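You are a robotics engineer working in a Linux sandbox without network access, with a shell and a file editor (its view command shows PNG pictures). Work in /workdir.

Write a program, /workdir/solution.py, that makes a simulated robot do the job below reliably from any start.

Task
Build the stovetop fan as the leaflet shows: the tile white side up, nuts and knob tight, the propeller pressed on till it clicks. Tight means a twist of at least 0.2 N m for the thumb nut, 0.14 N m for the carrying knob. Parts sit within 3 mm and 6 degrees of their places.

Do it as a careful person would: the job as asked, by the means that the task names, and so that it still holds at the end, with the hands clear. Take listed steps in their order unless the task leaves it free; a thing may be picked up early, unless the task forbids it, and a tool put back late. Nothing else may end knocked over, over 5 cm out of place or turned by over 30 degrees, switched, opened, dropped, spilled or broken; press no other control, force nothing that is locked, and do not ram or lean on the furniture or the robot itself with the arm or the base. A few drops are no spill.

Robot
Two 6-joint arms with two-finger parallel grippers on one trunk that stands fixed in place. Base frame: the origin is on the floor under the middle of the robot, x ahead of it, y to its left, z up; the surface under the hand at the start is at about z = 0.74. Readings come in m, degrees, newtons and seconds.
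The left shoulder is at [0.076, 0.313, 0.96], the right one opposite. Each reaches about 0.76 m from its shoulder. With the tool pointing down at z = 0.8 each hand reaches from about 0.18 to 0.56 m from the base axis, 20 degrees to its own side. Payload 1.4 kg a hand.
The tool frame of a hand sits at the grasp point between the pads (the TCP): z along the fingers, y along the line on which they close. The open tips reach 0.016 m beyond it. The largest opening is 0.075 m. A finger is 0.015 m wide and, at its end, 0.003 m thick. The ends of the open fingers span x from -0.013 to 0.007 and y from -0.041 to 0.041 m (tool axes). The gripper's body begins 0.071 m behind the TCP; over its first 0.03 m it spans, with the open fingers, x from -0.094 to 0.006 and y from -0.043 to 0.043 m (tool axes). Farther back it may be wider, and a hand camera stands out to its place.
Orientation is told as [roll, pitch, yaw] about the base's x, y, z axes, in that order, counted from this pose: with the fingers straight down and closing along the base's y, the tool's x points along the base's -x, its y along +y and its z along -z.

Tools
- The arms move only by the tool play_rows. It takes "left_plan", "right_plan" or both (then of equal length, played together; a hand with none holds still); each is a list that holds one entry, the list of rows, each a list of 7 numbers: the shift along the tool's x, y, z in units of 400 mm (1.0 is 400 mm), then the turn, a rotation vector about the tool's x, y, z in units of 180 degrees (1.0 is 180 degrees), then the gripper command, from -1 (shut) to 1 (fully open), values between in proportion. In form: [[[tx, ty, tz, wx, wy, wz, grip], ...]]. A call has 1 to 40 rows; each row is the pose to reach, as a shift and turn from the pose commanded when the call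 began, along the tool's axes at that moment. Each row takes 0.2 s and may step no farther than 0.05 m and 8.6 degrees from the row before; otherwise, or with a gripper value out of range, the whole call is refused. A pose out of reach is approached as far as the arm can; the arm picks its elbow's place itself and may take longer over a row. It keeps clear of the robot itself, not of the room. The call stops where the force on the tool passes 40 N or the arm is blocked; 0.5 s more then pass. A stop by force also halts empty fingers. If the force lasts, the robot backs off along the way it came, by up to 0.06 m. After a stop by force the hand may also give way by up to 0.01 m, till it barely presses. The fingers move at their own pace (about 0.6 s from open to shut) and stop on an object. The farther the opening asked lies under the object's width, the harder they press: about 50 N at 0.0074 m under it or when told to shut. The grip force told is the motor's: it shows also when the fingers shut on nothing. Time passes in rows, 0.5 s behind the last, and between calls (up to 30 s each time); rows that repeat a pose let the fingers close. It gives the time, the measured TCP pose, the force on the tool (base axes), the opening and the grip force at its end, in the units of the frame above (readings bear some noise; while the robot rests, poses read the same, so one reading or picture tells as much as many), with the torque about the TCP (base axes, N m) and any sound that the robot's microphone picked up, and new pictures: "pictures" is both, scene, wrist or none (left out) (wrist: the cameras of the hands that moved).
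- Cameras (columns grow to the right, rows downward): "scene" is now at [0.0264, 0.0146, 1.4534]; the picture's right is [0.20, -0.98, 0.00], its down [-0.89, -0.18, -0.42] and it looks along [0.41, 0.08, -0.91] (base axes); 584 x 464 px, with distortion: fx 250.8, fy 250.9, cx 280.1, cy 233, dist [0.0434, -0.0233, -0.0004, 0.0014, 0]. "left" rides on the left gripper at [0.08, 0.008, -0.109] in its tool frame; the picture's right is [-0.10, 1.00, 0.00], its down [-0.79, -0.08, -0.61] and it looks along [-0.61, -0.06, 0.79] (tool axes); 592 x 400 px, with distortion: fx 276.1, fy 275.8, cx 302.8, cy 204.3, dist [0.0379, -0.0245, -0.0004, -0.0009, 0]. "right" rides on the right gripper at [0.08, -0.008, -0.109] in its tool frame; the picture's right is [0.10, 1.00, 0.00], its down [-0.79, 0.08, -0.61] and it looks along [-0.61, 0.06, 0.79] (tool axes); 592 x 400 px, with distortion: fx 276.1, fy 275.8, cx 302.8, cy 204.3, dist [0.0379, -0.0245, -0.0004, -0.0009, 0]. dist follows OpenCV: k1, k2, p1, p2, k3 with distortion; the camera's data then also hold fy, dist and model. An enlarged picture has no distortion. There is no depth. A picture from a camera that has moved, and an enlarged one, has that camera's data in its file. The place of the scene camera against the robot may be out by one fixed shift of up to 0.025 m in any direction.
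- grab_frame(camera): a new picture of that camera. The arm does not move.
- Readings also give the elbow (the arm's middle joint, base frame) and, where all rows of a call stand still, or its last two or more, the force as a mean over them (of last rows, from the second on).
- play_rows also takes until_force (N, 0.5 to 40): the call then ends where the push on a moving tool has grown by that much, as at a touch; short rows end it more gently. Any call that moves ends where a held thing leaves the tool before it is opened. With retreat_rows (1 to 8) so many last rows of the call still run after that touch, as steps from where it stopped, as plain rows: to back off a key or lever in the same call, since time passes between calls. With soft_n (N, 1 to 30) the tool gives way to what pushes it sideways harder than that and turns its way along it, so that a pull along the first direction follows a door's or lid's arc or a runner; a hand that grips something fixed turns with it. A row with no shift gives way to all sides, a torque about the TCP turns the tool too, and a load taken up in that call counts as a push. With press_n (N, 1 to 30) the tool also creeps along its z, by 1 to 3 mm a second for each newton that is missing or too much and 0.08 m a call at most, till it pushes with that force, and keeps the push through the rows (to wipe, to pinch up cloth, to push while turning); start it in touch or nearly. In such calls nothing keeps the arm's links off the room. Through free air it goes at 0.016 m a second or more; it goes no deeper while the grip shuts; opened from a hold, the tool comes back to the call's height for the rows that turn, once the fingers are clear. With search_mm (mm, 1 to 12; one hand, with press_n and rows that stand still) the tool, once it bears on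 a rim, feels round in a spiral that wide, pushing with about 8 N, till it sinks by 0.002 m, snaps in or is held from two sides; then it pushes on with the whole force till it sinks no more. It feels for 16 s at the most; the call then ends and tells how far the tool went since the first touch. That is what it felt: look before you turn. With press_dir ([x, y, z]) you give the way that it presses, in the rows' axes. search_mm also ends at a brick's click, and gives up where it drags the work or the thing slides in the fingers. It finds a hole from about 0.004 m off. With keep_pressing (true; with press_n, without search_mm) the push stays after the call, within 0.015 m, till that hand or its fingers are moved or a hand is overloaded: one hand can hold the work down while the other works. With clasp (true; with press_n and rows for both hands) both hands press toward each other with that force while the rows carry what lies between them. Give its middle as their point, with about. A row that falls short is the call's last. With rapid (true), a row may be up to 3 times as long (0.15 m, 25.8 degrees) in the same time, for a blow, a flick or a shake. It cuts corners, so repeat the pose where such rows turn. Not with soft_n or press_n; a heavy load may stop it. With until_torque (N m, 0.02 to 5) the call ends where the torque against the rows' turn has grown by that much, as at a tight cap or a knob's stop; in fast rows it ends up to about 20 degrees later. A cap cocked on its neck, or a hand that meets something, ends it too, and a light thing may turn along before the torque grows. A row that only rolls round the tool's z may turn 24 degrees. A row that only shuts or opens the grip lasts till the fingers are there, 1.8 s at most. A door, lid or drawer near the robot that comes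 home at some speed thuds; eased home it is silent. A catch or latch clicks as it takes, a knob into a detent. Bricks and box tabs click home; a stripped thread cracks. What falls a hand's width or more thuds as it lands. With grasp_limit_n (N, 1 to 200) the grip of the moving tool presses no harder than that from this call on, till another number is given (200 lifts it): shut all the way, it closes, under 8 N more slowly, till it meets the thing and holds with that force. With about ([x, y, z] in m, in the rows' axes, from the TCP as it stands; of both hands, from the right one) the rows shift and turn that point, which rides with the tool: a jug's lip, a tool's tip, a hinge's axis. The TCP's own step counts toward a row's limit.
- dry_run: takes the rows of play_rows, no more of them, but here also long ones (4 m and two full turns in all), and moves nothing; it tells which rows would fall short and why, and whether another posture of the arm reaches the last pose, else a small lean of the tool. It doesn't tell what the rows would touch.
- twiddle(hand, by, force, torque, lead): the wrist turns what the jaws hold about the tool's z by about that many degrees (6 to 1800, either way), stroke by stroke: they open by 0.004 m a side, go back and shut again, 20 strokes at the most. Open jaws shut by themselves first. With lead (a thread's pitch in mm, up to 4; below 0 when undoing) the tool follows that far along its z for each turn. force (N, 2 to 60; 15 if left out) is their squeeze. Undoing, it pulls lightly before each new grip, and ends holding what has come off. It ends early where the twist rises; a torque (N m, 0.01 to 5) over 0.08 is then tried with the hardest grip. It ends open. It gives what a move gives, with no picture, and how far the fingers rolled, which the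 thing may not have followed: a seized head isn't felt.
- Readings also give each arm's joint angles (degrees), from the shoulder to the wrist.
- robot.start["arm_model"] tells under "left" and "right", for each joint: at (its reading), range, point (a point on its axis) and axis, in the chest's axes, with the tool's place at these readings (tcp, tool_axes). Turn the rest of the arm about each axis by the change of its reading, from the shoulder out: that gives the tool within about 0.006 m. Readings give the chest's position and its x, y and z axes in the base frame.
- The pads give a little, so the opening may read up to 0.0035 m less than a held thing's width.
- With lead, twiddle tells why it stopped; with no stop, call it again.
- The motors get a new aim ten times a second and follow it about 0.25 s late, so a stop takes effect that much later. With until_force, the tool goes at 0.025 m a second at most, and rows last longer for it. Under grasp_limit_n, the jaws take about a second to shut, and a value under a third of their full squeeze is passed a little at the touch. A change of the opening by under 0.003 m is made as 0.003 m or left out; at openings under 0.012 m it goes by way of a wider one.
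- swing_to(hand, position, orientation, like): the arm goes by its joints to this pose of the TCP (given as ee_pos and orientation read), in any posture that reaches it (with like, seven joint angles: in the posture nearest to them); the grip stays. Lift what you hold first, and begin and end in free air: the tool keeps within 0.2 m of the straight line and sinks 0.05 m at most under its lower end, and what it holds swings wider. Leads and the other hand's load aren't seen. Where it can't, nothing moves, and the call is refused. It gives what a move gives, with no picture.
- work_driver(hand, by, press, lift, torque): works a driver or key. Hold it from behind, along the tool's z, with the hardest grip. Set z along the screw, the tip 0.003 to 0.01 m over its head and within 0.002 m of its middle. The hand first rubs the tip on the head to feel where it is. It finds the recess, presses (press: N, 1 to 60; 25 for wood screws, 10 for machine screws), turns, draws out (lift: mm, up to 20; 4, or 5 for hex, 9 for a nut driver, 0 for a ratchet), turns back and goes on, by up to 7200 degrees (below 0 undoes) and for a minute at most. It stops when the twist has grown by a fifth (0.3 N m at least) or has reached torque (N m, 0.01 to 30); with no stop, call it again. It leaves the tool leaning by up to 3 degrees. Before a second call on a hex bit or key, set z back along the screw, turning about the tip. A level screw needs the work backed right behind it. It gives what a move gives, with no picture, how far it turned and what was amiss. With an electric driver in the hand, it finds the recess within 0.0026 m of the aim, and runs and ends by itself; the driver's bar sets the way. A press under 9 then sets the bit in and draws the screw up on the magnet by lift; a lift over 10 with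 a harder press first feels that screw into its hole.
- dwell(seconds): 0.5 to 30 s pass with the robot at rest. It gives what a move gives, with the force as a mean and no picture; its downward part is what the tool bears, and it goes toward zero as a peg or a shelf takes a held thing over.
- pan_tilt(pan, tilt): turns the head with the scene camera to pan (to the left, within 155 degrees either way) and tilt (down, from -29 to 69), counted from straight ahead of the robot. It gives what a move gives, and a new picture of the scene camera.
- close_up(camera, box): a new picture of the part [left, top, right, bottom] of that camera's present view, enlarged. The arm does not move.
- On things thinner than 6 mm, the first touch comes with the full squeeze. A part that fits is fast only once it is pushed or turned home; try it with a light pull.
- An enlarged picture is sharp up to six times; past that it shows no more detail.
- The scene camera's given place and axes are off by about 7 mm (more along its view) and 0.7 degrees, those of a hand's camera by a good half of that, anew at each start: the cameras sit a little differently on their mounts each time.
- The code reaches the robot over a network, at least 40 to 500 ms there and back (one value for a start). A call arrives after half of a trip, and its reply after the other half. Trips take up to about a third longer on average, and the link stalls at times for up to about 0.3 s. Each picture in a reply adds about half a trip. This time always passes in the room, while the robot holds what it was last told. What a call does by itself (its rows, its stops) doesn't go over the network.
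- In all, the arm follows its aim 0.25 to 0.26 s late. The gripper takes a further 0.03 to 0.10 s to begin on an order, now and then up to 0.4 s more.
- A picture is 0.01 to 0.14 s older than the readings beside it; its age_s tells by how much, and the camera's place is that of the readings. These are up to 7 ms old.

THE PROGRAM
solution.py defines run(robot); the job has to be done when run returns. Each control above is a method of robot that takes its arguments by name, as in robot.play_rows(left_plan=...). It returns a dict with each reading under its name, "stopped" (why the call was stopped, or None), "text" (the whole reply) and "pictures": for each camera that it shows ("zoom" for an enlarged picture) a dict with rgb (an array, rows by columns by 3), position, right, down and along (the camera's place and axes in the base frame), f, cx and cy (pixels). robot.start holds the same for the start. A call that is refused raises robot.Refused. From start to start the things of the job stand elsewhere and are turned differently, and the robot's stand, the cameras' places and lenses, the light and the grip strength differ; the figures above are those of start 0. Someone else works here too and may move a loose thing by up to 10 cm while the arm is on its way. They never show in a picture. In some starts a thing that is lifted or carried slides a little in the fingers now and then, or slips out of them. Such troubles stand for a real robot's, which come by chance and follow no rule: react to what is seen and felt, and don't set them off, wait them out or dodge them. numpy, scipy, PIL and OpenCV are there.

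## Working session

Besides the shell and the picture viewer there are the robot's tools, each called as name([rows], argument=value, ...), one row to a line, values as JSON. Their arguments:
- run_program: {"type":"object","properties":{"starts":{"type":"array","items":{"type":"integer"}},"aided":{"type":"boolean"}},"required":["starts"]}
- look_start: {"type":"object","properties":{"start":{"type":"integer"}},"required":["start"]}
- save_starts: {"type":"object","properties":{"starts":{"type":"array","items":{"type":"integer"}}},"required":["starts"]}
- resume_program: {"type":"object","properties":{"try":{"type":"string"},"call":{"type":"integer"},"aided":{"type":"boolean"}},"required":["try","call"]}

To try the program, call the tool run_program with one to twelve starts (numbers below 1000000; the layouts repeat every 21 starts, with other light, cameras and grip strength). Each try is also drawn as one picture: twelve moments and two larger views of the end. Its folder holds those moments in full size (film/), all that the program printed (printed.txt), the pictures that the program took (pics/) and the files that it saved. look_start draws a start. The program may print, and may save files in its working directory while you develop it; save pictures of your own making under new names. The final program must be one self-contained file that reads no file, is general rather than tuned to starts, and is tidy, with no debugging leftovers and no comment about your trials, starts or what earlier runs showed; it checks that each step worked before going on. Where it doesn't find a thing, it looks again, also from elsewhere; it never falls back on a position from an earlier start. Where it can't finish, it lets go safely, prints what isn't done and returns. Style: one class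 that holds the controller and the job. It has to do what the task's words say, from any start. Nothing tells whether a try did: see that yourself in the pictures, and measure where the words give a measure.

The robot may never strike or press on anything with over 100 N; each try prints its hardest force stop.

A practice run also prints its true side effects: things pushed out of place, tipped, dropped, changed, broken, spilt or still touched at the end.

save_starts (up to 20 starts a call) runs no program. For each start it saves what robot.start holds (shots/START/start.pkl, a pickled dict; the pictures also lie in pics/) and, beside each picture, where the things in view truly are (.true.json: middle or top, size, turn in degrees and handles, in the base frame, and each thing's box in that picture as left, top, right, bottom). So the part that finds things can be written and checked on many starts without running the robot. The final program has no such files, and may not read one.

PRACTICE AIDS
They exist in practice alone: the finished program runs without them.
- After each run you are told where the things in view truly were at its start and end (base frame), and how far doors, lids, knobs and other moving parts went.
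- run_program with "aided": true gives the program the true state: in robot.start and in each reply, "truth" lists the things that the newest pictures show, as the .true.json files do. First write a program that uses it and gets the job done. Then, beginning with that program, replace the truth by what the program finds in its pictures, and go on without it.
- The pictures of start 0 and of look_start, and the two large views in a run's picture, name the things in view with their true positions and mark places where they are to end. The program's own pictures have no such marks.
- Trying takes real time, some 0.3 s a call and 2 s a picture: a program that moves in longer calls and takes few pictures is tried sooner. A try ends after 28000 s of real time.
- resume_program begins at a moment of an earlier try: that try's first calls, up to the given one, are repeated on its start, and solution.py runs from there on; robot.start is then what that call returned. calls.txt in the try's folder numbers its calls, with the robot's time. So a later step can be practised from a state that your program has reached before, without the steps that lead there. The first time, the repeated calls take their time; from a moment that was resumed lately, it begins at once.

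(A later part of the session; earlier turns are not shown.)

```bash
cd /workdir && cat src/d_vision.py src/e_arms.py src/f_gripper.py
```

```text
# ---------------------------------------------------------------- seeing

def camera_pose(raw):
    pose = shift(*np.asarray(raw["position"]) * 1000)
    pose[:3, :3] = Rotation.from_matrix(np.array([raw["right"], raw["down"], raw["along"]], float).T).as_matrix()
    return pose


def make_picture(raw):
    """A picture without distortion, with its camera's pose."""
    rgb, f = np.ascontiguousarray(raw["rgb"]), raw["f"]
    if "dist" in raw:
        lens = np.array([[f, 0, raw["cx"]], [0, raw["fy"], raw["cy"]], [0, 0, 1]])
        ideal = np.array([[f, 0, raw["cx"]], [0, f, raw["cy"]], [0, 0, 1]])
        maps = cv2.initUndistortRectifyMap(lens, np.asarray(raw["dist"], float), None, ideal,
                                           rgb.shape[1::-1], cv2.CV_32FC1)
        rgb = cv2.remap(rgb, *maps, cv2.INTER_CUBIC, borderMode=cv2.BORDER_REPLICATE)
    return {"image": cv2.GaussianBlur(rgb.astype(np.float32), (0, 0), .8), "pose": camera_pose(raw), "f": f,
            "centre": np.array([raw["cx"], raw["cy"]]), "size": np.array(rgb.shape[1::-1])}


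def project(picture, points):
    local = apply(inv(picture["pose"]), points)
    depth = np.maximum(local[..., 2], 1.0)
    return picture["centre"] + picture["f"] * local[..., :2] / depth[..., None], depth


def sight_line(picture, pixel):
    local = np.r_[(np.asarray(pixel) - picture["centre"]) / picture["f"], 1]
    return unit(picture["pose"][:3, :3] @ local)


def visible_edges(shape, pose, picture, blockers=()):
    """The shape's edge points that the picture should show, with their outward image normals."""
    eye = apply(inv(pose), picture["pose"][:3, 3])
    view = unit(eye - shape["point"])
    facing1, facing2 = np.sum(view * shape["face1"], 1), np.sum(view * shape["face2"], 1)
    outline = (facing1 > 0) != (facing2 > 0)
    k = np.flatnonzero(outline | ((facing1 > 0) & (shape["crease"] > 0)))
    world = apply(pose, shape["point"][k])
    pixel, depth = project(picture, world)
    keep = (depth > 20) & np.all((pixel > 3) & (pixel < picture["size"] - 4), 1)
    keep[keep] = ~hidden(shape["point"][k[keep]], eye, shape["solids"], -.2)
    keep[keep] = ~hidden(world[keep], picture["pose"][:3, 3], blockers, 1.0)
    k, world, pixel, depth = k[keep], world[keep], pixel[keep], depth[keep]
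    along = project(picture, world + .1 * shape["tangent"][k] @ pose[:3, :3].T)[0] - pixel
    normal = unit(along[:, ::-1] * [1, -1])
    out = np.where(outline[k, None], shape["face1"][k] + shape["face2"][k], shape["face2"][k])
    outward = project(picture, world + .1 * out @ pose[:3, :3].T)[0] - pixel
    normal *= np.where(np.sum(normal * outward, 1) < 0, -1, 1)[:, None]
    foreshortening = np.minimum(1, np.linalg.norm(along, axis=1) * depth / (.1 * picture["f"]))
    weight = shape["weight"][k] * foreshortening * np.where(outline[k], 1, shape["crease"][k])
    return {"index": k, "point": shape["point"][k], "pixel": pixel, "normal": normal,
            "scale": picture["f"] / depth, "weight": weight, "outline": outline[k],
            "cue": shape["cue"][k] * outline[k, None]}


def edge_candidates(picture, edges, reach):
    """The strongest colour steps within reach (pixels) across each edge point: offsets and merits."""
    offsets = np.arange(-int(reach) - 2, int(reach) + 3, dtype=float)
    normal, profile = edges["normal"], 0
    for aside in (-3, -1.5, 0, 1.5, 3):
        spots = (edges["pixel"] + aside * normal[:, ::-1] * [1, -1])[:, None] + offsets[:, None] * normal[:, None]
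        profile = profile + cv2.remap(picture["image"], spots.astype(np.float32), None, cv2.INTER_LINEAR,
                                      borderMode=cv2.BORDER_REPLICATE) / 5
    step = np.linalg.norm(profile[:, 2:] - profile[:, :-2], axis=2)
    logs = np.log(profile + 12)
    against = np.einsum("nkc,nc->nk", logs[:, 2:] - logs[:, :-2], edges["cue"])[:, 1:-1] > .004
    left, middle, right = step[:, :-2], step[:, 1:-1], step[:, 2:]
    contrast = middle / (profile[:, 2:-2].mean(2) + 40)
    merit = contrast ** 2 / (contrast ** 2 + .07 ** 2) * (1 + np.minimum(contrast, 1)) / 2
    merit *= (middle >= left) & (middle > right) & ~against
    where = offsets[2:-2] + np.clip(.5 * (right - left) / np.maximum(2 * middle - left - right, 1e-6), -.5, .5)
    best = np.argsort(-merit, 1)[:, :4]
    return np.take_along_axis(where, best, 1), np.take_along_axis(merit, best, 1)


def match_edges(edges, pixel, spread):
    """How far across each edge its likely candidate lies, and how sure that is."""
    gaps = edges["offset"] - np.sum((pixel - edges["pixel"]) * edges["normal"], 1)[:, None]
    odds = edges["merit"] ** 1.5 * np.exp(-.5 * (gaps / spread[:, None]) ** 2)
    total = odds.sum(1)
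    return np.sum(odds * gaps, 1) / (total + 1e-12), total / (total + .06)


def edge_jacobian(picture, pose, edges):
    """How the edge points move across their edges (pixels) with a twist of the pose."""
    to_camera = inv(picture["pose"]) @ pose
    local = apply(to_camera, edges["point"])
    normal = edges["normal"]
    pull = np.c_[normal, -np.sum(normal * local[:, :2], 1) / local[:, 2]] * (picture["f"] / local[:, 2:])
    pull = pull @ to_camera[:3, :3]
    return np.c_[pull, np.cross(edges["point"], pull) * np.pi / 180]


def leeway(spreads, frame=np.eye(4)):
    """The stiffness that holds a fit at its expected pose: the spreads tell how far a frame that
    rides on the shape may shift and turn along its own axes."""
    axes = frame[:3, :3].T
    lever = axes @ np.cross(np.eye(3), frame[:3, 3]).T * np.pi / 180
    scaled = np.block([[axes, lever], [np.zeros((3, 3)), axes]]) / np.asarray(spreads, float)[:, None]
    return scaled.T @ scaled


def fit_pose(shape, pose, pictures, stiffness, blockers=(), reach=3.0, expected=None):
    """Draws the shape's edges onto those in the pictures. Gives the pose and the share of edges found."""
    expected = pose if expected is None else expected
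    quality = 0.0
    for spread in (reach / 2, reach / 4, reach / 8, 0, 0):
        seen = []
        for picture in pictures:
            edges = visible_edges(shape, pose, picture, blockers)
            if len(edges["index"]) >= 6:
                edges["spread"] = np.hypot(.6, max(spread, .15) * edges["scale"])
                edges["offset"], edges["merit"] = edge_candidates(picture, edges, 2 + 2.2 * edges["spread"].max())
                seen.append((picture, edges))
        if not seen:
            return pose, 0.0
        for _ in range(4):
            matrix, vector = stiffness.copy(), stiffness @ to_twist(inv(pose) @ expected)
            found = total = 0.0
            for picture, edges in seen:
                gap, trust = match_edges(edges, project(picture, apply(pose, edges["point"]))[0], edges["spread"])
                jacobian = edge_jacobian(picture, pose, edges)
                weight = .4 * trust * edges["weight"] / edges["spread"] ** 2
                matrix += jacobian.T @ (jacobian * weight[:, None])
                vector += jacobian.T @ (gap * weight)
                found += trust @ edges["weight"]
                total += edges["weight"].sum()
            pose = pose @ from_twist(np.linalg.solve(matrix, vector))
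            quality = found / (total + 3)
    return pose, quality


def slide_scores(shape, pose, picture, blockers, reach):
    """How well the shape's edges meet the picture's for shifts across the view of up to reach."""
    edges = visible_edges(shape, pose, picture, blockers)
    if len(edges["index"]) < 6:
        return []
    keep = np.unique(np.linspace(0, len(edges["index"]) - 1, 160).astype(int))
    edges = {name: value[keep] for name, value in edges.items()}
    scale = np.median(edges["scale"])
    stride = int(np.clip(round(reach * scale / 14), 2, 6))
    if ("slopes", stride) not in picture:
        logs = np.log(cv2.GaussianBlur(picture["image"], (0, 0), .55 * stride) + 25) * stride ** .7
        picture["slopes", stride] = np.stack([np.gradient(logs, axis=1), np.gradient(logs, axis=0)], 2)
    count = int(reach * scale / stride) + 1
    line = np.arange(-count, count + 1) * stride
    spots = np.rint(edges["pixel"]).astype(int)
    columns = np.clip(spots[:, 0, None, None] + line[None, None, :], 0, picture["size"][0] - 1)
    rows = np.clip(spots[:, 1, None, None] + line[None, :, None], 0, picture["size"][1] - 1)
    slopes = picture["slopes", stride][rows, columns]
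    normal = edges["normal"].astype(np.float32)[:, None, None, :, None]
    across = (slopes * normal).sum(3)
    along = (slopes * normal[:, :, :, ::-1] * np.float32([[1], [-1]])).sum(3)
    strength = np.maximum(0, np.linalg.norm(across, axis=3) - 1.5 * np.linalg.norm(along, axis=3))
    strength *= np.einsum("nrcj,nj->nrc", across, edges["cue"]) < .003
    scores = np.tensordot(edges["weight"], strength / (strength + .05), 1) / (edges["weight"].sum() + 3)
    peaks = np.argwhere(scores >= cv2.dilate(scores, np.ones((3, 3))))
    peaks = sorted(peaks, key=lambda peak: -scores[tuple(peak)])[:3]
    axes = picture["pose"][:3, :2]
    return [(scores[r, c], shift(*axes @ line[[c, r]] / scale) @ pose) for r, c in peaks]


def search_pose(shape, guesses, pictures, stiffness, blockers=(), reach=10.0, tries=4, level=None):
    """Finds the shape near one of the guessed poses: gives its pose and the share of edges found.
    With a level, the shape is expected at that height."""
    starts = [start for guess in guesses for start in slide_scores(shape, guess, pictures[0], blockers, reach)]
    starts.sort(key=lambda start: -start[0])
    fits = []
    for _, pose in starts[:tries]:
        if level is not None:
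            ray = pose[:3, 3] - pictures[0]["pose"][:3, 3]
            pose = shift(*ray * (level - pose[2, 3]) / min(ray[2], -1)) @ pose
        fits.append(fit_pose(shape, pose, pictures, stiffness, blockers))
    return max(fits, key=lambda fit: fit[1], default=(guesses[0], 0.0))


# ---------------------------------------------------------------- the table seen from above

MAP_CORNER = np.array([880, 640])
MAP_POINTS = np.dstack([*(MAP_CORNER[:, None, None] - np.mgrid[:680, :1280]), np.full((680, 1280), TABLE + 10)])


def table_map(pictures):
    """The pictures as one map, a pixel a millimetre, of red over green, green over blue and
    brightness, each counted from the table's colour."""
    colours = np.zeros(MAP_POINTS.shape, np.float32)
    for picture in pictures:
        pixels = project(picture, MAP_POINTS)[0].astype(np.float32)
        inside = np.all((pixels > 1) & (pixels < picture["size"] - 2), 2)
        colours[inside] = cv2.remap(picture["image"], pixels, None, cv2.INTER_LINEAR)[inside]
    logs = np.log(colours + 10)
    logs -= np.median(logs[200:, 200:-200], (0, 1))
    return np.dstack([logs[..., 0] - logs[..., 1], logs[..., 1] - logs[..., 2], logs[..., 1]])


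def largest_patch(mask):
    """The convex outline, in pixels, of a mask's largest patch."""
    outlines = cv2.findContours(mask.astype(np.uint8), cv2.RETR_EXTERNAL, cv2.CHAIN_APPROX_SIMPLE)[0]
    return cv2.convexHull(max(outlines, key=cv2.contourArea))[:, 0] if outlines else np.zeros((1, 2), np.int32)


def colour_spots(chart, allowed, colour, spread, size, count):
    """The points of the map round which a patch of that size best shows the colour."""
    likeness = np.exp(-.5 * np.sum(((chart - colour) / spread) ** 2, 2)) * allowed * (chart[..., 0] > .12)
    score = cv2.GaussianBlur(likeness.astype(np.float32), (0, 0), size / 3)
    spots = []
    for _ in range(count):
        row, column = np.unravel_index(np.argmax(score), score.shape)
        if score[row, column] > .04:
            spots.append((MAP_POINTS[row, column], score[row, column]))
        cv2.circle(score, (int(column), int(row)), int(size), 0, -1)
    return spots


def map_pixels(points, eye):
    """Where points show on the map that is made from pictures taken at the eye."""
    rays = points - eye
    flat = eye[:2] + rays[:, :2] * ((TABLE + 10 - eye[2]) / rays[:, 2:])
    return np.rint(MAP_CORNER - flat)[:, ::-1].astype(np.int32)
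# ---------------------------------------------------------------- the arms

SIDES = {"left": 1, "right": -1}
LOWEST = np.array([-145, -85, 5, -84, 6, -112])
HIGHEST = np.array([170, 115, 170, 84, 174, 112])
PLAY = np.array([.43, 1.45, .9, .78, .78, .78])    # how far each joint trails its command, by friction
SCATTER = np.array([.09, .3, .13, .13, .09, .1])    # how far from the intended angle it then stops
DOWN = turn(Y, 180)
OPEN = 75.0


def shoulder(side):
    return np.array([60, 300 * SIDES[side], 960.0])


def links(side, q):
    """The poses of upper arm, forearm, wrist, hand and tool at these joint angles."""
    sign = SIDES[side]
    upper = shift(*shoulder(side)) @ turn(Z, -sign * q[0]) @ shift(20) @ turn(Y, q[1])
    fore = upper @ shift(z=264) @ turn(Y, q[2] - 90)
    wrist = fore @ shift(245, 0, 60) @ turn(Y, q[3])
    hand = wrist @ shift(74) @ turn(Z, sign * (q[4] - 90))
    return upper, fore, wrist, hand, hand @ turn(X, -sign * q[5]) @ turn(Y, 90) @ shift(44, 0, 166.3)


def forward(side, q):
    return links(side, q)[-1]


def inverse(side, tool):
    """The joint angles for a pose of the tool; a pose too far away gives a straight elbow."""
    sign = SIDES[side]
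    hand = apply(tool, [-44, 0, -166.3]) - shoulder(side)
    axes = turn(Z, -heading(hand)) @ tool
    pitch = heading([axes[0, 2], -axes[2, 2]])
    swing = np.degrees(np.arcsin(np.clip(axes[1, 2], -1, 1)))
    roll = heading((turn(Z, -swing) @ turn(Y, -pitch) @ axes)[1:3, 1])
    out = np.hypot(*hand[:2]) - 20 - 74 * np.cos(np.radians(pitch))
    up = hand[2] + 74 * np.sin(np.radians(pitch))
    upper, fore = 264, np.hypot(245, 60)
    bend = np.arccos(np.clip((out ** 2 + up ** 2 - upper ** 2 - fore ** 2) / (2 * upper * fore), -1, 1))
    lean = heading([up, out]) - heading([upper + fore * np.cos(bend), fore * np.sin(bend)])
    elbow = np.degrees(bend) + heading([245, 60])
    return np.array([-sign * heading(hand), lean, elbow, pitch - lean - elbow + 90, 90 + sign * swing, -sign * roll])


def joint_margin(q):
    """How many degrees the joints are from their limits, a stretched elbow included."""
    return min(np.min(q - LOWEST), np.min(HIGHEST - q), q[2] - 24)


def within_limits(q):
    return np.clip(q, np.maximum(LOWEST, [-180, -180, 18, -180, 0, -180]), HIGHEST)


def pointing(azimuth, tilt, lean=0.0):
    """A tool that points down, tilted toward the azimuth, with its camera on the other side."""
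    return turn(Z, azimuth) @ turn(Y, -tilt) @ turn(X, lean) @ DOWN


def read_pose(reply, side):
    pose = shift(*np.asarray(reply[side + "_ee_pos"]) * 1000)
    pose[:3, :3] = Rotation.from_euler("xyz", reply[side + "_orientation"], degrees=True).as_matrix()
    return pose @ DOWN


def jacobian(side, q, point):
    """How a point of the tool shifts and turns along the tool's axes for a degree of each joint."""
    back = inv(forward(side, q) @ shift(*point))
    return np.array([to_twist(back @ forward(side, q + step / 10) @ shift(*point)) * 10 for step in np.eye(6)]).T
# ---------------------------------------------------------------- the gripper

FINGER = np.array([[16, -4.3, 2.8], [-11.2, -28.7, 7.6], [-30, -45.6, 15.4], [-40, -60, 19.7],
                   [-47, -90, 22.5], [-58, -90, 25]])    # along the tool's z: the far edge's x, the thickness
FLAT = 7.0    # the x of the fingers' flat side, which faces the camera
BODY = np.array([[-44, 0, -115, 54], [-44, 0, -160, 46], [30, 0, -125, 18], [55, 0, -122, 18], [85, 0, -115, 24],
                 *[[x, y, -80, 12] for x in (-88, -66, -44, -22, 0) for y in (-37, -12, 12, 37)]], float)


def both_fingers(shape, opening):
    one = moved(shape, shift(y=opening / 2))
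    return union(one, moved(one, np.diag([1.0, -1, 1, 1])))


def finger_outline(opening):
    """The edges of the fingers that the hand's own camera sees."""
    def line(a, b, face1, face2, count, weight=1):
        return edge_points(np.linspace(a, b, count + 2)[1:-1], unit(np.subtract(b, a)), face1, face2, weight, DARK)

    tip, heel = (FLAT, 0, 16), (-4.3, 0, 16)
    outer = [(FLAT, 2.8, 16), (FLAT, 7.6, -11.2), (FLAT, 21.7, -45)]
    inner = [heel, (-18.4, .1, 0), (-45.6, 2, -30)]
    return both_fingers(union(line(tip, outer[0], X, Z, 3, 4), line(tip, heel, -Y, Z, 5),
                              *[line(a, b, X, Y, 18) for a, b in zip(outer, outer[1:])],
                              *[line(a, b, -Y, -X, 16) for a, b in zip(inner, inner[1:])]), opening)


FINGER_SOLIDS = union(*[hull([(x, y, z) for z, far, thick in FINGER[k:k + 2] for x in (far, FLAT) for y in (0, thick)])
                        for k in range(len(FINGER) - 1)])


def gripper_shape(opening):
    return union(both_fingers(FINGER_SOLIDS, opening), solid(rectangle(-94, 6, -43, 43), -200, -71),
                 solid(rectangle(6, 100, -20, 20), -135, -112))


def finger_points():
    points = []
    for z in np.linspace(16, -58, 12):
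        far, thick = (np.interp(-z, -FINGER[:, 0], FINGER[:, k]) for k in (1, 2))
        points += [(x, y, z, 0) for x in np.linspace(far, FLAT, int((FLAT - far) / 12) + 2) for y in (0, thick)]
    return np.array(points)


FINGER_POINTS = finger_points()


def gripper_balls(opening):
    """Balls (x, y, z, radius) that stand for the gripper where room is checked."""
    finger = FINGER_POINTS + [0, opening / 2, 0, 0]
    return np.r_[finger, finger * [1, -1, 1, 1], BODY]


def part_balls(shape, pose):
    points = apply(pose, shape["point"][::max(1, len(shape["point"]) // 150)])
    return np.c_[points, np.zeros(len(points))]


def arm_balls(side, q, tool_balls):
    """The balls of the forearm, the wrist and the tool in the base frame."""
    _, fore, wrist, hand, tool = links(side, q)
    centres = [*apply(fore, [[x, 0, 60] for x in (90, 140, 190)]), wrist[:3, 3], hand[:3, 3]]
    return np.r_[np.c_[centres, np.full(5, 45)], np.c_[apply(tool, tool_balls[:, :3]), tool_balls[:, 3]]]


def pack(solids):
    """The solids' planes in one array, with the row at which each solid begins."""
    return np.concatenate(solids), np.cumsum([0] + [len(planes) for planes in solids[:-1]])


def clearance(balls, packed):
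    planes, starts = packed
    distances = np.maximum.reduceat(planes[:, :3] @ balls[:, :3].T + planes[:, 3:], starts)
    return float(np.min(distances - balls[:, 3]))


TABLE_TOP = np.array([[0, 0, 1, -TABLE]])
TRUNK = union(solid(rectangle(-90, 176, -460, 460), TABLE, 864), solid(circle(25, -40), TABLE, 1600),
              *[solid(circle(55, *shoulder(side)[:2]), TABLE, 990) for side in SIDES])


def leaflet_solids(outline):
    """The room that the leaflet takes, from its outline on the map: it leans back from its near edge."""
    corners = [(x + back, y, TABLE + up) for x, y in outline for back, up in ((0, 0), (50, 350))]
    return hull(np.array(corners))["solids"]
```

```bash
cd /workdir && cat src/k_motion.py src/l_looking.py
```

```text
SEEN = .45    # the share of a part's edges that must be found
SITES = {"right": standing(300, 0, -15), "left": standing(300, 0, 195)}    # the fan is built facing one arm
SPOTS = np.array([(x, y) for x in range(260, 541, 40) for y in range(-480, 481, 40)
                  if 270 < np.hypot(x - 60, abs(y) - 300) < 545], float)    # where parts may be put down
DOUBTS = np.r_[np.tile([1.5, 1.5, 1.5, 2.5, 2.5, 4], 2), 15, 15, 15, .5, .5, .5]
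TILTS = (0, 10, 20, 30, 35, 40, 45, 50, 55)


class Setback(Exception):
    """A move or a look did not work out."""


class FanBuilder:
    """Holds the controller and the job."""

    def __init__(self, robot):
        self.robot = robot
        self.random = np.random.default_rng(0)
        self.arms = {side: SimpleNamespace(side=side, offsets=np.zeros(6), opening=OPEN, load=None,
                                           sag=np.zeros(6), moves=np.full(6, 2)) for side in SIDES}
        self.note(robot.start)
        self.cameras = {name: make_picture(raw) for name, raw in robot.start["pictures"].items()}
        for side, arm in self.arms.items():
            arm.aim = arm.q
            arm.mount = arm.told_mount = inv(read_pose(robot.start, side)) @ self.cameras[side]["pose"]
        self.head_error, self.head_doubt = np.eye(4), 20
        self.views, self.places = [], []
        self.parts = [SimpleNamespace(name=name, kind=kind, shape=kind.shape, pose=None, hand=None, fitted=False)
                      for name, kind in KINDS.items() for _ in range(2 if name in ("spacer", "nut") else 1)]
        self.foot = self.parts[0]
        self.clutter = [np.array([[0, 0, 1, -TABLE - 120]])]

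    # ------------------------------------------------------------ moving

    def call(self, tool, **arguments):
        reply = getattr(self.robot, tool)(**arguments)
        self.note(reply)
        return reply

    def note(self, reply):
        for side, arm in self.arms.items():
            if side + "_ee_pos" in reply:
                arm.q = inverse(side, read_pose(reply, side))
                arm.width = reply[side + "_width"] * 1000
                arm.force = np.array(reply[side + "_ft_force"])

    def tool(self, arm, q=None):
        """Where the tool truly is at these joint readings."""
        q = arm.q if q is None else q
        return forward(arm.side, q + arm.offsets)

    def joints(self, arm, pose):
        """The joint readings at which the tool is truly at this pose."""
        return inverse(arm.side, pose) - arm.offsets

    def rows(self, arm, aims, openings):
        back = inv(forward(arm.side, arm.aim))
        return [[*map(float, to_twist(back @ forward(arm.side, aim)) / np.repeat([400, 180], 3)), opening / OPEN * 2 - 1]
                for aim, opening in zip(aims, openings)]

    def send(self, arm, aims, openings=None, **options):
        """Commands these joint angles, one set a row. Gives the reason if the arm was stopped."""
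        openings = [arm.opening] * len(aims) if openings is None else openings
        for k in range(0, len(aims), 40):
            plan = {arm.side + "_plan": [self.rows(arm, aims[k:k + 40], openings[k:k + 40])]}
            reply = self.call("play_rows", **plan, **options)
            arm.aim, arm.opening = aims[k:k + 40][-1], openings[k:k + 40][-1]
            if reply["stopped"]:
                arm.aim = arm.q
                return reply["stopped"]
        return None

    def lead(self, arm, path, pace):
        """The aims that take the joints along a path in spite of their friction and sag."""
        def steps(a, b, share):
            twist = to_twist(inv(forward(arm.side, a)) @ forward(arm.side, b))
            size = max(np.linalg.norm(twist[:3]) / 40, np.linalg.norm(twist[3:]) / 7, np.abs(b - a).max() / 6)
            return int(size / share) + 1

        last, aims = arm.q, [arm.aim]
        for q in path:
            ahead = PLAY * np.sign(q - last) * (np.abs(q - last) > .02) - arm.sag
            for aim in within_limits(np.linspace(last, q, steps(last, q, pace) + 1)[1:] + ahead):
                aims += list(np.linspace(aims[-1], aim, steps(aims[-1], aim, 1) + 1)[1:])
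            last = q
        return aims[1:]

    def follow(self, arm, path, pace=.7, free=True):
        """Moves along a path of joint angles. What a move in free air ends off tells the sag."""
        before, aims = [arm.q, *path][-2], self.lead(arm, path, pace)
        if self.send(arm, aims + [aims[-1]] * 2 + [within_limits(path[-1] - arm.sag)]):
            raise Setback(f"the {arm.side} arm was stopped")
        moved = (np.abs(path[-1] - before) > .2) & free & (joint_margin(path[-1]) > 2) & (path[-1][2] > 55)
        arm.moves = arm.moves + moved
        arm.sag = np.clip(arm.sag + (arm.q - path[-1]) * moved / np.clip(arm.moves, 1, 4), -3.5, 3.5)

    def line(self, arm, start, goal):
        twist = to_twist(inv(start) @ goal)
        count = int(max(np.linalg.norm(twist[:3]) / 15, np.linalg.norm(twist[3:]) / 8)) + 1
        return [self.joints(arm, blend(start, goal, (k + 1) / count)) for k in range(count)]

    def slide(self, arm, goal, pace=.4, free=True):
        """Moves the tool along a straight line."""
        self.follow(arm, self.line(arm, self.tool(arm), goal), pace, free)

    def nudge(self, arm, goal, point, weights, free=True):
        """A small correction with those joints that do more good than their scatter does harm. The
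        weights tell how much shifts and turns at that point of the tool matter, in the base's axes."""
        now = self.tool(arm) @ shift(*point)
        axes = weights @ np.kron(np.eye(2), now[:3, :3])
        error = axes @ to_twist(inv(now) @ goal @ shift(*point))
        effect = axes @ jacobian(arm.side, arm.q + arm.offsets, point)
        choices = []
        for used in list(map(np.array, itertools.product((False, True), repeat=6)))[1:]:
            step = np.linalg.lstsq(effect * used, error, rcond=None)[0] * used
            choices.append((np.sum((error - effect @ step) ** 2) + np.sum((effect * used * SCATTER) ** 2), step))
        self.follow(arm, [arm.q + min(choices, key=lambda choice: choice[0])[1]], .4, free)

    def grip(self, arm, opening):
        self.send(arm, [arm.aim], [opening])

    def obstacles(self, without=(), margin=0, arm=None):
        """The table and, grown by the margin, what stands on it; for an arm, also the other hand."""
        solids = [*TRUNK["solids"], *self.clutter]
        for part in self.parts:
            if part.pose is not None and part.hand is None and not any(part is other for other in without):
                solids += [planes @ inv(part.pose) for planes in part.shape["solids"]]
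        if arm is not None:
            solids += moved(gripper_shape(self.other(arm).width), self.tool(self.other(arm)))["solids"]
        return pack([TABLE_TOP] + [planes - [0, 0, 0, margin] for planes in solids])

    def other(self, arm):
        return self.arms["left" if arm.side == "right" else "right"]

    def balls(self, arm):
        balls = gripper_balls(max(arm.width, arm.opening))
        return balls if arm.load is None else np.r_[balls, part_balls(arm.load.shape, arm.load.in_hand)]

    def room(self, arm, q, balls, obstacles):
        return clearance(arm_balls(arm.side, q + arm.offsets, balls), obstacles)

    def route(self, arm, start, goal):
        """Joint angles by way of which the arm gets from start to goal without touching anything."""
        balls, obstacles = self.balls(arm), self.obstacles(arm=arm)
        ends = [self.room(arm, q, balls, obstacles) - 2 for q in (start, goal)]

        def is_free(path, spare):
            for a, b in zip(path, path[1:]):
                for q in np.linspace(a, b, int(np.abs(b - a).max() / 2.5) + 2):
                    needed = min(spare, *(room + spare / 50 * np.abs(q - end).max()
                                          for room, end in zip(ends, (start, goal))))
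                    if joint_margin(q) < -3 or self.room(arm, q, balls, obstacles) < needed:
                        return False
            return True

        for attempt in range(300):
            vias = []
            for end in (start, goal):
                up, back = self.random.random(2) * min(250, 6 * attempt)
                tool = forward(arm.side, end)
                inward = unit((shoulder(arm.side) - tool[:3, 3]) * [1, 1, 0])
                vias.append(np.clip(inverse(arm.side, shift(*Z * up + inward * back / 2) @ tool), LOWEST, HIGHEST))
            if attempt > 60 and attempt % 2:
                vias.insert(1, np.clip(np.mean(vias, 0) + self.random.normal(0, 20, 6), LOWEST, HIGHEST))
            if is_free([start, *vias, goal], np.interp(attempt, (80, 250), (22, 5))):
                return [*vias, goal] if attempt else [goal]
        raise Setback(f"the {arm.side} arm finds no free way")

    def travel(self, arm, goal):
        self.follow(arm, self.route(arm, arm.q, self.joints(arm, goal)), .5 if arm.load else .8)

    def anchor(self, arm):
        """In free air: commands the present pose anew, so that the command is known again."""
        pose = forward(arm.side, arm.q)
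        orientation = Rotation.from_matrix((pose @ DOWN)[:3, :3]).as_euler("xyz", degrees=True)
        arm.aim = arm.q
        try:
            self.call("swing_to", hand=arm.side, position=list(pose[:3, 3] / 1000), orientation=list(orientation))
        except self.robot.Refused:
            pass

    def park(self, arm):
        sign = SIDES[arm.side]
        goal = shift(170, 490 * sign, 950) @ pointing(60 * sign, 10)
        if np.abs(self.joints(arm, goal) - arm.q).max() > 8:
            self.travel(arm, goal)
    # ------------------------------------------------------------ looking

    def camera(self, name):
        """That camera's whole view as it is now, without a new picture."""
        if name == "scene":
            return dict(self.cameras[name], pose=self.cameras[name]["pose"] @ self.head_error)
        return dict(self.cameras[name], pose=self.tool(self.arms[name]) @ self.arms[name].mount)

    def zoom(self, name, points, margin):
        """An enlarged picture of these points and of a margin round them."""
        view = self.camera(name)
        pixels, depth = project(view, points)
        size, spare = view["size"], (margin * view["f"] / depth)[:, None]
        low, high = np.clip((pixels - spare).min(0), 0, size), np.clip((pixels + spare).max(0), 0, size)
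        half = size * np.clip(np.max((high - low) / size), 1 / 6, .98) / 2
        middle = np.clip((low + high) / 2, half, size - half)
        reply = self.call("close_up", camera=name, box=[int(v) for v in (*(middle - half), *(middle + half))])
        picture = make_picture(reply["pictures"]["zoom"])
        if name in self.arms:
            self.arms[name].q = inverse(name, picture["pose"] @ inv(self.arms[name].told_mount))
        return dict(picture, pose=self.camera(name)["pose"])

    def blockers(self, without=()):
        """The solids that may hide something."""
        solids = []
        for arm in self.arms.values():
            solids += moved(gripper_shape(arm.width), self.tool(arm))["solids"][:-1]
        for part in self.parts:
            if part.pose is not None and not any(part is other for other in without):
                pose = part.pose if part.hand is None else self.tool(part.hand) @ part.in_hand
                solids += [planes @ inv(pose) for planes in part.shape["solids"]]
        return solids

    def find_mount(self, arm):
        """Finds where the hand's camera truly sits from the outline of the fingers."""
        for azimuth in (0, -30, 30):
            self.travel(arm, shift(200, 300 * SIDES[arm.side], 950) @ pointing(azimuth, 10))
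            self.grip(arm, 50)
            outline, tool = finger_outline(arm.width), self.tool(arm)
            picture = self.zoom(arm.side, apply(tool, outline["point"]), 10)
            guesses = [tool @ shift(*arm.mount[:3, 2] * depth) for depth in range(-18, 19, 6)]
            pose, quality = search_pose(outline, guesses, [picture], leeway([8, 8, 8, .15, .15, .15]), reach=12)
            if quality > .6:
                arm.mount = inv(pose) @ picture["pose"]
                return
        raise Setback(f"the {arm.side} camera does not show the fingers")

    def viewpoint(self, arm, point, swing, tilt, nearest):
        """A free pose from which the hand's camera looks at the point, or None."""
        balls, obstacles = self.balls(arm), self.obstacles(arm=arm)
        azimuth = heading(point - shoulder(arm.side)) + swing
        for distance, more in itertools.product(np.arange(nearest, 420, 30), (0, 10, 20, 30)):
            pose = shift(*point) @ pointing(azimuth, tilt + more) @ shift(*-apply(arm.mount, [0, 0, distance]))
            q = self.joints(arm, pose)
            if joint_margin(q) > 2 and self.room(arm, q, balls, obstacles) > 30:
                return pose
        return None

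    def survey(self):
        """Parks the arms and finds the loose parts and the leaflet with the scene camera."""
        for arm in self.arms.values():
            self.park(arm)
        corners = [[[x + dx, y + dy, TABLE] for dx in (0, 340) for dy in (0, 320)]
                   for x in (200, 540) for y in range(-640, 640, 320)]
        chart = table_map([self.zoom("scene", np.array(points), 8) for points in corners])
        eye = self.camera("scene")["pose"][:3, 3]
        allowed = cv2.fillConvexPoly(np.zeros(chart.shape[:2], np.uint8), largest_patch(chart[..., 0] < .1), 1)
        sheet = largest_patch((chart[..., 0] > .12) & (chart[..., 2] > .2) & (allowed > 0))
        self.clutter = []
        if cv2.contourArea(sheet) > 100 ** 2:
            cv2.fillConvexPoly(allowed, sheet, 0)
            self.clutter = leaflet_solids(MAP_CORNER - sheet[:, ::-1])
        allowed = cv2.erode(allowed, np.ones((9, 9)))
        for part in self.parts:
            part.pose = part.pose if part.fitted else None
        for part in self.parts:
            if not part.fitted:
                part.pose = self.spot(part, chart, allowed, eye)
            if part.pose is not None:
                outline = cv2.convexHull(map_pixels(apply(part.pose, part.shape["point"]), eye))
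                cover = cv2.fillConvexPoly(np.zeros_like(allowed), outline, 1)
                allowed[cv2.dilate(cover, np.ones((7, 7))) > 0] = 0

    def spot(self, part, chart, allowed, eye):
        """Tries the likeliest patches of the map for the part: gives its pose, or None."""
        kind, best = part.kind, (.42, None)
        for point, _ in colour_spots(chart, allowed, kind.colour, kind.spread, kind.size, 4):
            point = eye + (point - eye) * (TABLE + kind.middle[2] - eye[2]) / (point[2] - eye[2])
            picture = self.zoom("scene", point[None], kind.size + 20)
            guesses = [shift(*point) @ turn(Z, yaw) @ shift(*-kind.middle)
                       for yaw in np.arange(0, max(kind.period, 1), 8 if kind.size > 50 else 12)]
            pose, quality = search_pose(part.shape, guesses, [picture], leeway([50, 50, self.head_doubt, .5, .5, 10]),
                                        self.blockers([part]), reach=8 + kind.size / 4, tries=8, level=TABLE)
            best = max(best, (quality, pose), key=lambda fit: fit[0])
            if quality > .66:
                break
        return best[1]

    def sight(self, part, name, reach, stiffness=None):
        """Looks at a part that stands on the table and notes its pose. Tells how well it showed."""
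        picture = self.zoom(name, apply(part.pose, part.shape["point"]), reach + 3)
        stiffness = leeway([30, 30, 2.5, .7, .7, 10]) if stiffness is None else stiffness
        yaws = np.linspace(-1, 1, 2 * int(reach / 8) + 1) * reach / 3 if part.kind.period and reach >= 8 else [0]
        guesses = [part.pose @ turn(Z, yaw) for yaw in yaws]
        pose, quality = search_pose(part.shape, guesses, [picture], stiffness, self.blockers([part]), reach, 5,
                                    part.pose[2, 3])
        if quality > SEEN:
            part.pose = pose
        return quality > SEEN

    def calibrate(self):
        """Looks at the foot with all cameras, and works out by how much the joint readings and the
        scene camera's given pose are off."""
        foot, place = self.foot, len(self.places)
        free = leeway([50, 50, 50, 5, 5, 10])
        if self.sight(foot, "scene", 15, leeway([50, 50, 50, 1, 1, 10])):
            self.views.append((place, None, self.cameras["scene"]["pose"], inv(self.camera("scene")["pose"]) @ foot.pose))
        self.places.append(foot.pose[:, :])
        self.adjust()
        for arm in self.arms.values():
            seen = 0
            for swing, tilt in ((0, 0), (-40, 0), (40, 0), (0, 25), (-30, 20), (30, 20)):
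                pose = self.viewpoint(arm, apply(foot.pose, foot.kind.middle), swing, tilt, 240)
                if pose is None or seen >= (2 if place else 4):
                    continue
                self.travel(arm, pose)
                if self.sight(foot, arm.side, 12 if seen or place else 45, free):
                    self.views.append((place, arm, arm.q, inv(self.camera(arm.side)["pose"]) @ foot.pose))
                    self.adjust()
                    seen += 1
            self.park(arm)

    def adjust(self):
        """Fits the joints' offsets, the scene camera's error and the foot's places to all views."""
        def unpack(values):
            self.arms["left"].offsets, self.arms["right"].offsets = values[:6], values[6:12]
            self.head_error = from_twist(values[12:18])
            return [standing(*place) for place in values[18:].reshape(-1, 3)]

        def misfit(values):
            places, misses = unpack(values), [values[:18] / DOUBTS]
            for place, arm, reading, seen in self.views:
                camera = reading @ self.head_error if arm is None else self.tool(arm, reading) @ arm.mount
                spread = [1.5, 1.5, 4, 1, 1, .4] if arm is None else [1, 1, 1, .35, .35, .3]
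                misses.append(to_twist(inv(places[place]) @ camera @ seen) / spread)
            return np.concatenate(misses)

        guess = np.r_[np.zeros(18), np.ravel([[*pose[:2, 3], heading(pose[:3, 0])] for pose in self.places])]
        self.places = unpack(least_squares(misfit, guess, loss="soft_l1", f_scale=2).x)
        self.foot.pose, self.head_doubt = self.places[-1], 4
```

```bash
cd /workdir && cat src/m_handling.py src/n_fitting.py
```

```text
    # ------------------------------------------------------------ picking up and putting down

    def efforts(self, part, pose, ways, spare, opening):
        """For those ways to grip the part that have room at this pose, how awkward they are."""
        on_fan = [self.foot] if pose[2, 3] > TABLE + 4 else []
        obstacles, balls, rated = self.obstacles([part, *on_fan], 7), gripper_balls(opening), {}
        near = pack([planes for shape, place in [(part.shape, pose), *[(fan.shape, fan.pose) for fan in on_fan]]
                     for planes in moved(shape, place)["solids"]])
        for way in ways:
            arm, hold = self.arms[way.side], pose @ grasp(part.kind, way)
            q = self.joints(arm, hold)
            margin = joint_margin(q)
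            if margin > spare and joint_margin(self.joints(arm, backed(hold))) > 1:
                placed = arm_balls(arm.side, q + arm.offsets, balls)
                if clearance(placed, obstacles) > 1.5 and clearance(placed, near) > 1.5:
                    rated[way] = abs(way.tilt) + 2 * max(0, 20 - margin) + abs(q[5]) / 8 + abs(q[4] - 90) / 8
        return rated

    def usable(self, part, pose, ways, spare=4, choice=25, opening=None):
        """Those ways to grip the part that have room at this pose, the easiest first."""
        rated = self.efforts(part, pose, ways, spare, opening or part.kind.opening)
        return [way for way in sorted(rated, key=rated.get) if rated[way] < min(rated.values()) + choice]

    def ways(self, part, tilts=TILTS, sides=SIDES):
        return [Way(side, azimuth, tilt) for side in sides for azimuth in part.kind.azimuths for tilt in tilts]

    def in_site(self, part, pose):
        """Whether the part would be in the way of the fan, or of the hand in front of it."""
        x, y, _ = apply(inv(SITES[self.front.side]) @ pose, part.shape["point"][::8]).T
        return bool(np.any((np.abs(x) < 100) & (y > -230) & (y < 95)))

    def is_vacant(self, part, pose):
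        """Whether the part can stand at this pose, clear of the other parts and of the building site."""
        points = apply(pose, part.shape["point"][::8])[:, :2]
        if part is not self.foot and self.in_site(part, pose):
            return False
        others = [apply(other.pose, other.shape["point"][::8])[:, :2] for other in self.parts
                  if other is not part and other.pose is not None and other.hand is None]
        return all(cdist(points, other).min() > 35 for other in others)

    def plan_hop(self, part, is_goal):
        """A way to grip the part and a place to put it, from which it can be gripped as wanted, or at
        least more easily than now."""
        ways = self.usable(part, resting(part.pose), self.ways(part)) or self.usable(part, resting(part.pose), self.ways(part), 0)
        ways = [way for side in SIDES for way in [way for way in ways if way.side == side][:4]]
        spots = sorted(SPOTS, key=lambda spot: np.linalg.norm(spot - part.pose[:2, 3]))
        best = (-np.inf, None, None)
        for spot, way in itertools.product(spots, ways):
            outward = heading(spot - shoulder(way.side)[:2]) - way.azimuth
            for swing in (0, -20, 20, -40, 40, -60, 60, -80, 80):
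                pose = standing(*spot, outward + swing)
                if self.is_vacant(part, pose) and self.usable(part, pose, [way], 8):
                    if is_goal(pose):
                        return way, pose
                    score = self.random.random() * 30 - np.linalg.norm(spot - [400, 0]) / 5 + abs(swing) / 4
                    best = max(best, (score, way, pose), key=lambda choice: choice[0])
        if best[1] is None:
            raise Setback(f"no hand can take the {part.name}")
        return best[1:]

    def fetch(self, part, wanted):
        """Gets the part into a hand in one of the wanted ways, with regrips on the table as needed."""
        for _ in range(5):
            ways = self.usable(part, resting(part.pose), wanted, 8)
            if ways:
                self.pick(part, ways[0])
                return ways[0]
            way, pose = self.plan_hop(part, lambda pose: self.usable(part, pose, wanted, 14))
            self.pick(part, way)
            self.put(part, pose)
        raise Setback(f"the {part.name} does not come to lie as needed")

    def pick(self, part, way):
        arm, kind = self.arms[way.side], part.kind
        hold = grasp(kind, way)
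        self.park(self.other(arm))
        self.grip(arm, kind.opening)
        self.travel(arm, shift(z=15) @ backed(part.pose @ hold))
        if not self.sight(part, arm.side, 22):
            raise Setback(f"the {part.name} is not where it was")
        self.slide(arm, backed(upright(part.pose) @ hold))
        if not self.sight(part, arm.side, 6):
            raise Setback(f"the {part.name} has gone")
        self.slide(arm, upright(part.pose) @ hold, free=False)
        for _ in range(4):
            if not self.sight(part, arm.side, 3):
                raise Setback(f"the {part.name} is not between the fingers")
            goal = upright(part.pose) @ hold
            if np.linalg.norm(apply(goal, kind.pad) - apply(self.tool(arm), kind.pad)) < 1.5 + way.tilt / 40:
                break
            self.nudge(arm, goal, kind.pad, np.diag([1, 1, 1, .7, .7, .7]), False)
        self.grip(arm, 0)
        part.in_hand, part.hold = centred(inv(self.tool(arm)) @ upright(part.pose), hold), hold
        part.hand, part.clarity, arm.load = arm, .8, part
        self.inspect(arm)
        arm.bare_sag, arm.moves = arm.sag, np.full(6, 0 if kind.size > 50 else 2)
        self.slide(arm, shift(z=40) @ self.tool(arm) @ shift(z=-10))
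        self.inspect(arm)

    def inspect(self, arm, picture=None):
        """Checks that the hand holds its part, and finds how it sits between the fingers."""
        part = arm.load
        if not -5 < arm.width - part.kind.width < 2.5:
            raise Setback(f"the fingers do not hold the {part.name}")
        picture = picture or self.zoom(arm.side, apply(self.tool(arm) @ part.in_hand, part.shape["point"]), 6)
        pad = self.tool(arm) @ shift(*part.kind.pad)
        pose, expected = self.tool(arm) @ part.in_hand, self.tool(arm) @ centred(part.in_hand, part.hold)
        known = ([picture], leeway([4, .4, 4, .7, 4, 1], inv(pose) @ pad), self.blockers([part]))
        found, quality = fit_pose(part.shape, pose, *known, 1, expected)
        if quality < part.clarity - .1:
            guesses = [pad @ turn(Y, angle) @ inv(pad) @ pose for angle in range(-20, 21, 5)]
            other, merit = max(fit_pose(part.shape, pose, *known, 3, expected), search_pose(part.shape, guesses, *known),
                               key=lambda fit: fit[1])
            if merit > quality + .04:
                found, quality = other, merit
        if quality < SEEN:
            raise Setback(f"the {part.name} does not show between the fingers")
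        part.in_hand, part.clarity = inv(self.tool(arm)) @ found, quality

    def put(self, part, pose):
        """Stands the held part on the table."""
        arm = part.hand
        self.travel(arm, shift(z=30) @ pose @ inv(part.in_hand))
        self.inspect(arm)
        self.slide(arm, shift(z=6) @ pose @ inv(part.in_hand))
        self.slide(arm, shift(z=-4) @ pose @ inv(part.in_hand), .1, False)
        self.release(arm, part.kind.opening)
        part.pose = upright(part.pose, TABLE)
        self.withdraw(arm)
        if not self.sight(part, arm.side, 10):
            raise Setback(f"the {part.name} does not stand where it was put")

    def release(self, arm, opening):
        part = arm.load
        part.pose, part.hand, arm.load = self.tool(arm) @ part.in_hand, None, None
        arm.sag = arm.bare_sag
        self.send(arm, [arm.q - arm.sag] * 2)
        self.grip(arm, opening)

    def withdraw(self, arm):
        self.slide(arm, backed(self.tool(arm)))

    def choose_roles(self):
        """The fan will face that arm for which the foot needs no regrip, and which has its parts nearer."""
        def bother(side):
            wanted = self.usable(self.foot, SITES[side], self.ways(self.foot), 8, 100)
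            across = [part.pose[1, 3] * SIDES[side] < 0 for part in self.parts
                      if part.name in ("thermometer", "motor", "propeller") and part.pose is not None]
            return sum(across) + 4 * (not self.usable(self.foot, self.foot.pose, wanted, 8))

        self.front = self.arms[min(SIDES, key=bother)]
        self.rear = self.other(self.front)

    def set_up_foot(self):
        """Clears the building site and stands the foot on it."""
        site = SITES[self.front.side]
        for part in self.parts[1:]:
            if part.pose is not None and self.in_site(part, part.pose):
                way, pose = self.plan_hop(part, lambda pose: True)
                self.pick(part, way)
                self.put(part, pose)
        self.fetch(self.foot, self.usable(self.foot, site, self.ways(self.foot), 8, 100))
        self.put(self.foot, site)
    # ------------------------------------------------------------ fitting parts to the fan

    def look_at_fan(self, arm, point, reach=4):
        """Finds the fan with the hand's camera, most exactly round this point of it."""
        fan = self.foot
        pictures = [self.zoom(arm.side, apply(fan.pose, fan.shape["point"]), reach + 3),
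                    self.zoom(arm.side, apply(fan.pose, [point]), 36)]
        stiffness, blockers = leeway([20, 20, 5, 1, 1, 5]), self.blockers([fan])
        pose, quality = fit_pose(fan.shape, fan.pose, pictures, stiffness, blockers, min(reach, 4))
        if quality < SEEN or reach > 4:
            guesses = [fan.pose @ turn(Z, yaw) for yaw in range(-9, 10, 3)]
            pose, quality = search_pose(fan.shape, guesses, pictures, stiffness, blockers, 20)
        if quality < SEEN:
            raise Setback("the fan does not show")
        fan.pose = pose
        return pictures[1]

    def watch(self, arm, seat, reach=4):
        """Looks at the fan and at the held part. Gives the part's pose as seen from its seat."""
        part = arm.load
        point = apply(inv(self.foot.pose) @ self.tool(arm) @ part.in_hand, part.kind.middle * [1, 1, 0])
        picture = self.look_at_fan(arm, point, reach)
        self.inspect(arm, picture if part.kind.size < 50 else None)
        return inv(self.foot.pose @ seat) @ self.tool(arm) @ part.in_hand

    def hand_for(self, arm, seat):
        """The tool's pose that has the held part at this place on the fan; a round part keeps its turn."""
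        part, goal = arm.load, self.foot.pose @ seat
        yaw = heading((inv(goal) @ self.tool(arm) @ part.in_hand)[:3, 0])
        return goal @ turn(Z, yaw - wrap(yaw, part.kind.period or 1e-3)) @ inv(part.in_hand)

    def stroke(self, arm):
        """How the held part's underside moves for a degree of the shoulder, which alone lowers it most surely."""
        point = arm.load.in_hand[:3, 3]
        return self.tool(arm)[:3, :3] @ jacobian(arm.side, arm.q + arm.offsets, point)[:3, 1]

    def line_up(self, arm, entry, exact):
        """Brings the held part just over the entry, so that a stroke of the shoulder takes it in."""
        for attempt in range(16):
            self.watch(arm, entry)
            slope = self.stroke(arm) / self.stroke(arm)[2]
            goal, point = shift(*slope * 4) @ self.hand_for(arm, entry), arm.load.in_hand[:3, 3]
            weights = np.diag([1, 1, .2, .5, .5, arm.load.kind.size / 100 if arm.load.kind.period else .05])
            weights[:2, 2] = -slope[:2]
            now = self.tool(arm) @ shift(*point)
            error = weights @ np.kron(np.eye(2), now[:3, :3]) @ to_twist(inv(now) @ goal @ shift(*point))
            if np.hypot(*error[:2]) < exact * (1 + attempt / 10) and np.abs(error[2:]).max() < .55 + attempt / 30:
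                return
            self.nudge(arm, goal, point, weights)
        raise Setback(f"the {arm.load.name} does not come to rest over its place")

    def descend(self, arm, entry, depth, exact):
        """Lines the held part up over the entry and lowers it by the shoulder. Gives how deep it got."""
        self.slide(arm, shift(z=8) @ self.hand_for(arm, entry))
        self.line_up(arm, entry, exact)
        height = (inv(self.foot.pose @ entry) @ self.tool(arm) @ arm.load.in_hand)[2, 3]
        self.follow(arm, [arm.q + np.eye(6)[1] * (height + depth + 4) / -self.stroke(arm)[2]], .1, False)
        return -self.watch(arm, entry)[2, 3]

    def enter(self, arm, seat, rise, depth, exact):
        """Lowers the held part till it is that deep in what guides it to its seat."""
        entry = seat @ shift(z=rise)
        for aside in (0, 0, 1, -1, 0, 2, -2, 0):
            sight = inv(self.foot.pose)[:3, :3] @ self.camera(arm.side)["pose"][:3, 2]
            if self.descend(arm, shift(*unit(sight * [1, 1, 0]) * aside * 2 * exact) @ entry, depth, exact) > .6 * depth:
                return
        raise Setback(f"the {arm.load.name} does not go in")

    def lay_tile(self, tile, seat, stances):
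        """The frame fits too closely for a straight drop: one corner goes in first and is drawn into its nook."""
        arm = self.bring(tile, seat, 2, stances)
        nook = np.sign(apply(inv(self.foot.pose), shoulder(arm.side))) * [1, 1, 0]

        def cocked(off, up, angle=4.5):
            return seat @ shift(*nook * (20 - off) + Z * up) @ turn(unit(np.cross(Z, nook)), angle) @ shift(*-nook * 20)

        self.descend(arm, cocked(3, 2), 2, .9)
        for pull in range(4, 9):
            before = self.watch(arm, seat)[:3, 3] * nook
            self.slide(arm, self.hand_for(arm, cocked(-pull, -1)), .15, False)
            after = self.watch(arm, seat)[:3, 3] * nook
            if after[:2].min() > -.5 and np.max(after - before) < .5:
                break
        self.slide(arm, self.hand_for(arm, cocked(-2, -1, 0)), .2, False)
        self.release(arm, 50)
        self.withdraw(arm)
        self.confirm(arm, tile, seat)

    def bring(self, part, seat, rise, stances):
        """Fetches the part and holds it over its seat; a stance is the way of the hand there."""
        turns = range(0, 360, part.kind.period or 15)
        wanted = {Way(side, (azimuth - yaw) % 360, tilt): yaw for side, azimuth, tilt in stances for yaw in turns}
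        way = self.fetch(part, list(wanted))
        arm = part.hand
        self.travel(arm, shift(z=rise + 25) @ self.foot.pose @ seat @ turn(Z, wanted[way]) @ inv(part.in_hand))
        self.watch(arm, seat, 15)
        return arm

    def insert(self, part, seat, rise, stances, exact):
        arm = self.bring(part, seat, rise, stances)
        self.enter(arm, seat, rise, min(rise, 5), exact)
        for _ in range(4):
            if self.watch(arm, seat)[2, 3] < 1:
                break
            self.slide(arm, shift(z=-2) @ self.hand_for(arm, seat), .15, False)
        self.release(arm, part.kind.width + 10)
        self.withdraw(arm)
        self.confirm(arm, part, seat)

    def confirm(self, arm, part, seat):
        """Checks that the part sits in its place, and counts it to the fan from now on."""
        fan = self.foot
        yaw = heading((inv(fan.pose @ seat) @ part.pose)[:3, 0])
        seat = seat @ turn(Z, yaw - wrap(yaw, part.kind.period or 1e-3))
        part.pose = fan.pose @ seat
        self.look_at_fan(arm, apply(seat, part.kind.middle))
        picture = self.zoom(arm.side, apply(fan.pose @ seat, part.shape["point"]), 8)
        part.pose, quality = fit_pose(part.shape, fan.pose @ seat, [picture], leeway([3, 3, 3, 3, 3, 3]),
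                                      self.blockers([part]))
        error = to_twist(inv(fan.pose @ seat) @ part.pose)
        if quality < SEEN or np.linalg.norm(error[:3]) > 2.5 or np.hypot(*error[3:5]) > 4:
            raise Setback(f"the {part.name} does not sit in its place")
        fan.shape = union(fan.shape, moved(part.shape, seat @ standing(*error[[0, 1, 5]], 0)))
        self.parts = [other for other in self.parts if other is not part]
```

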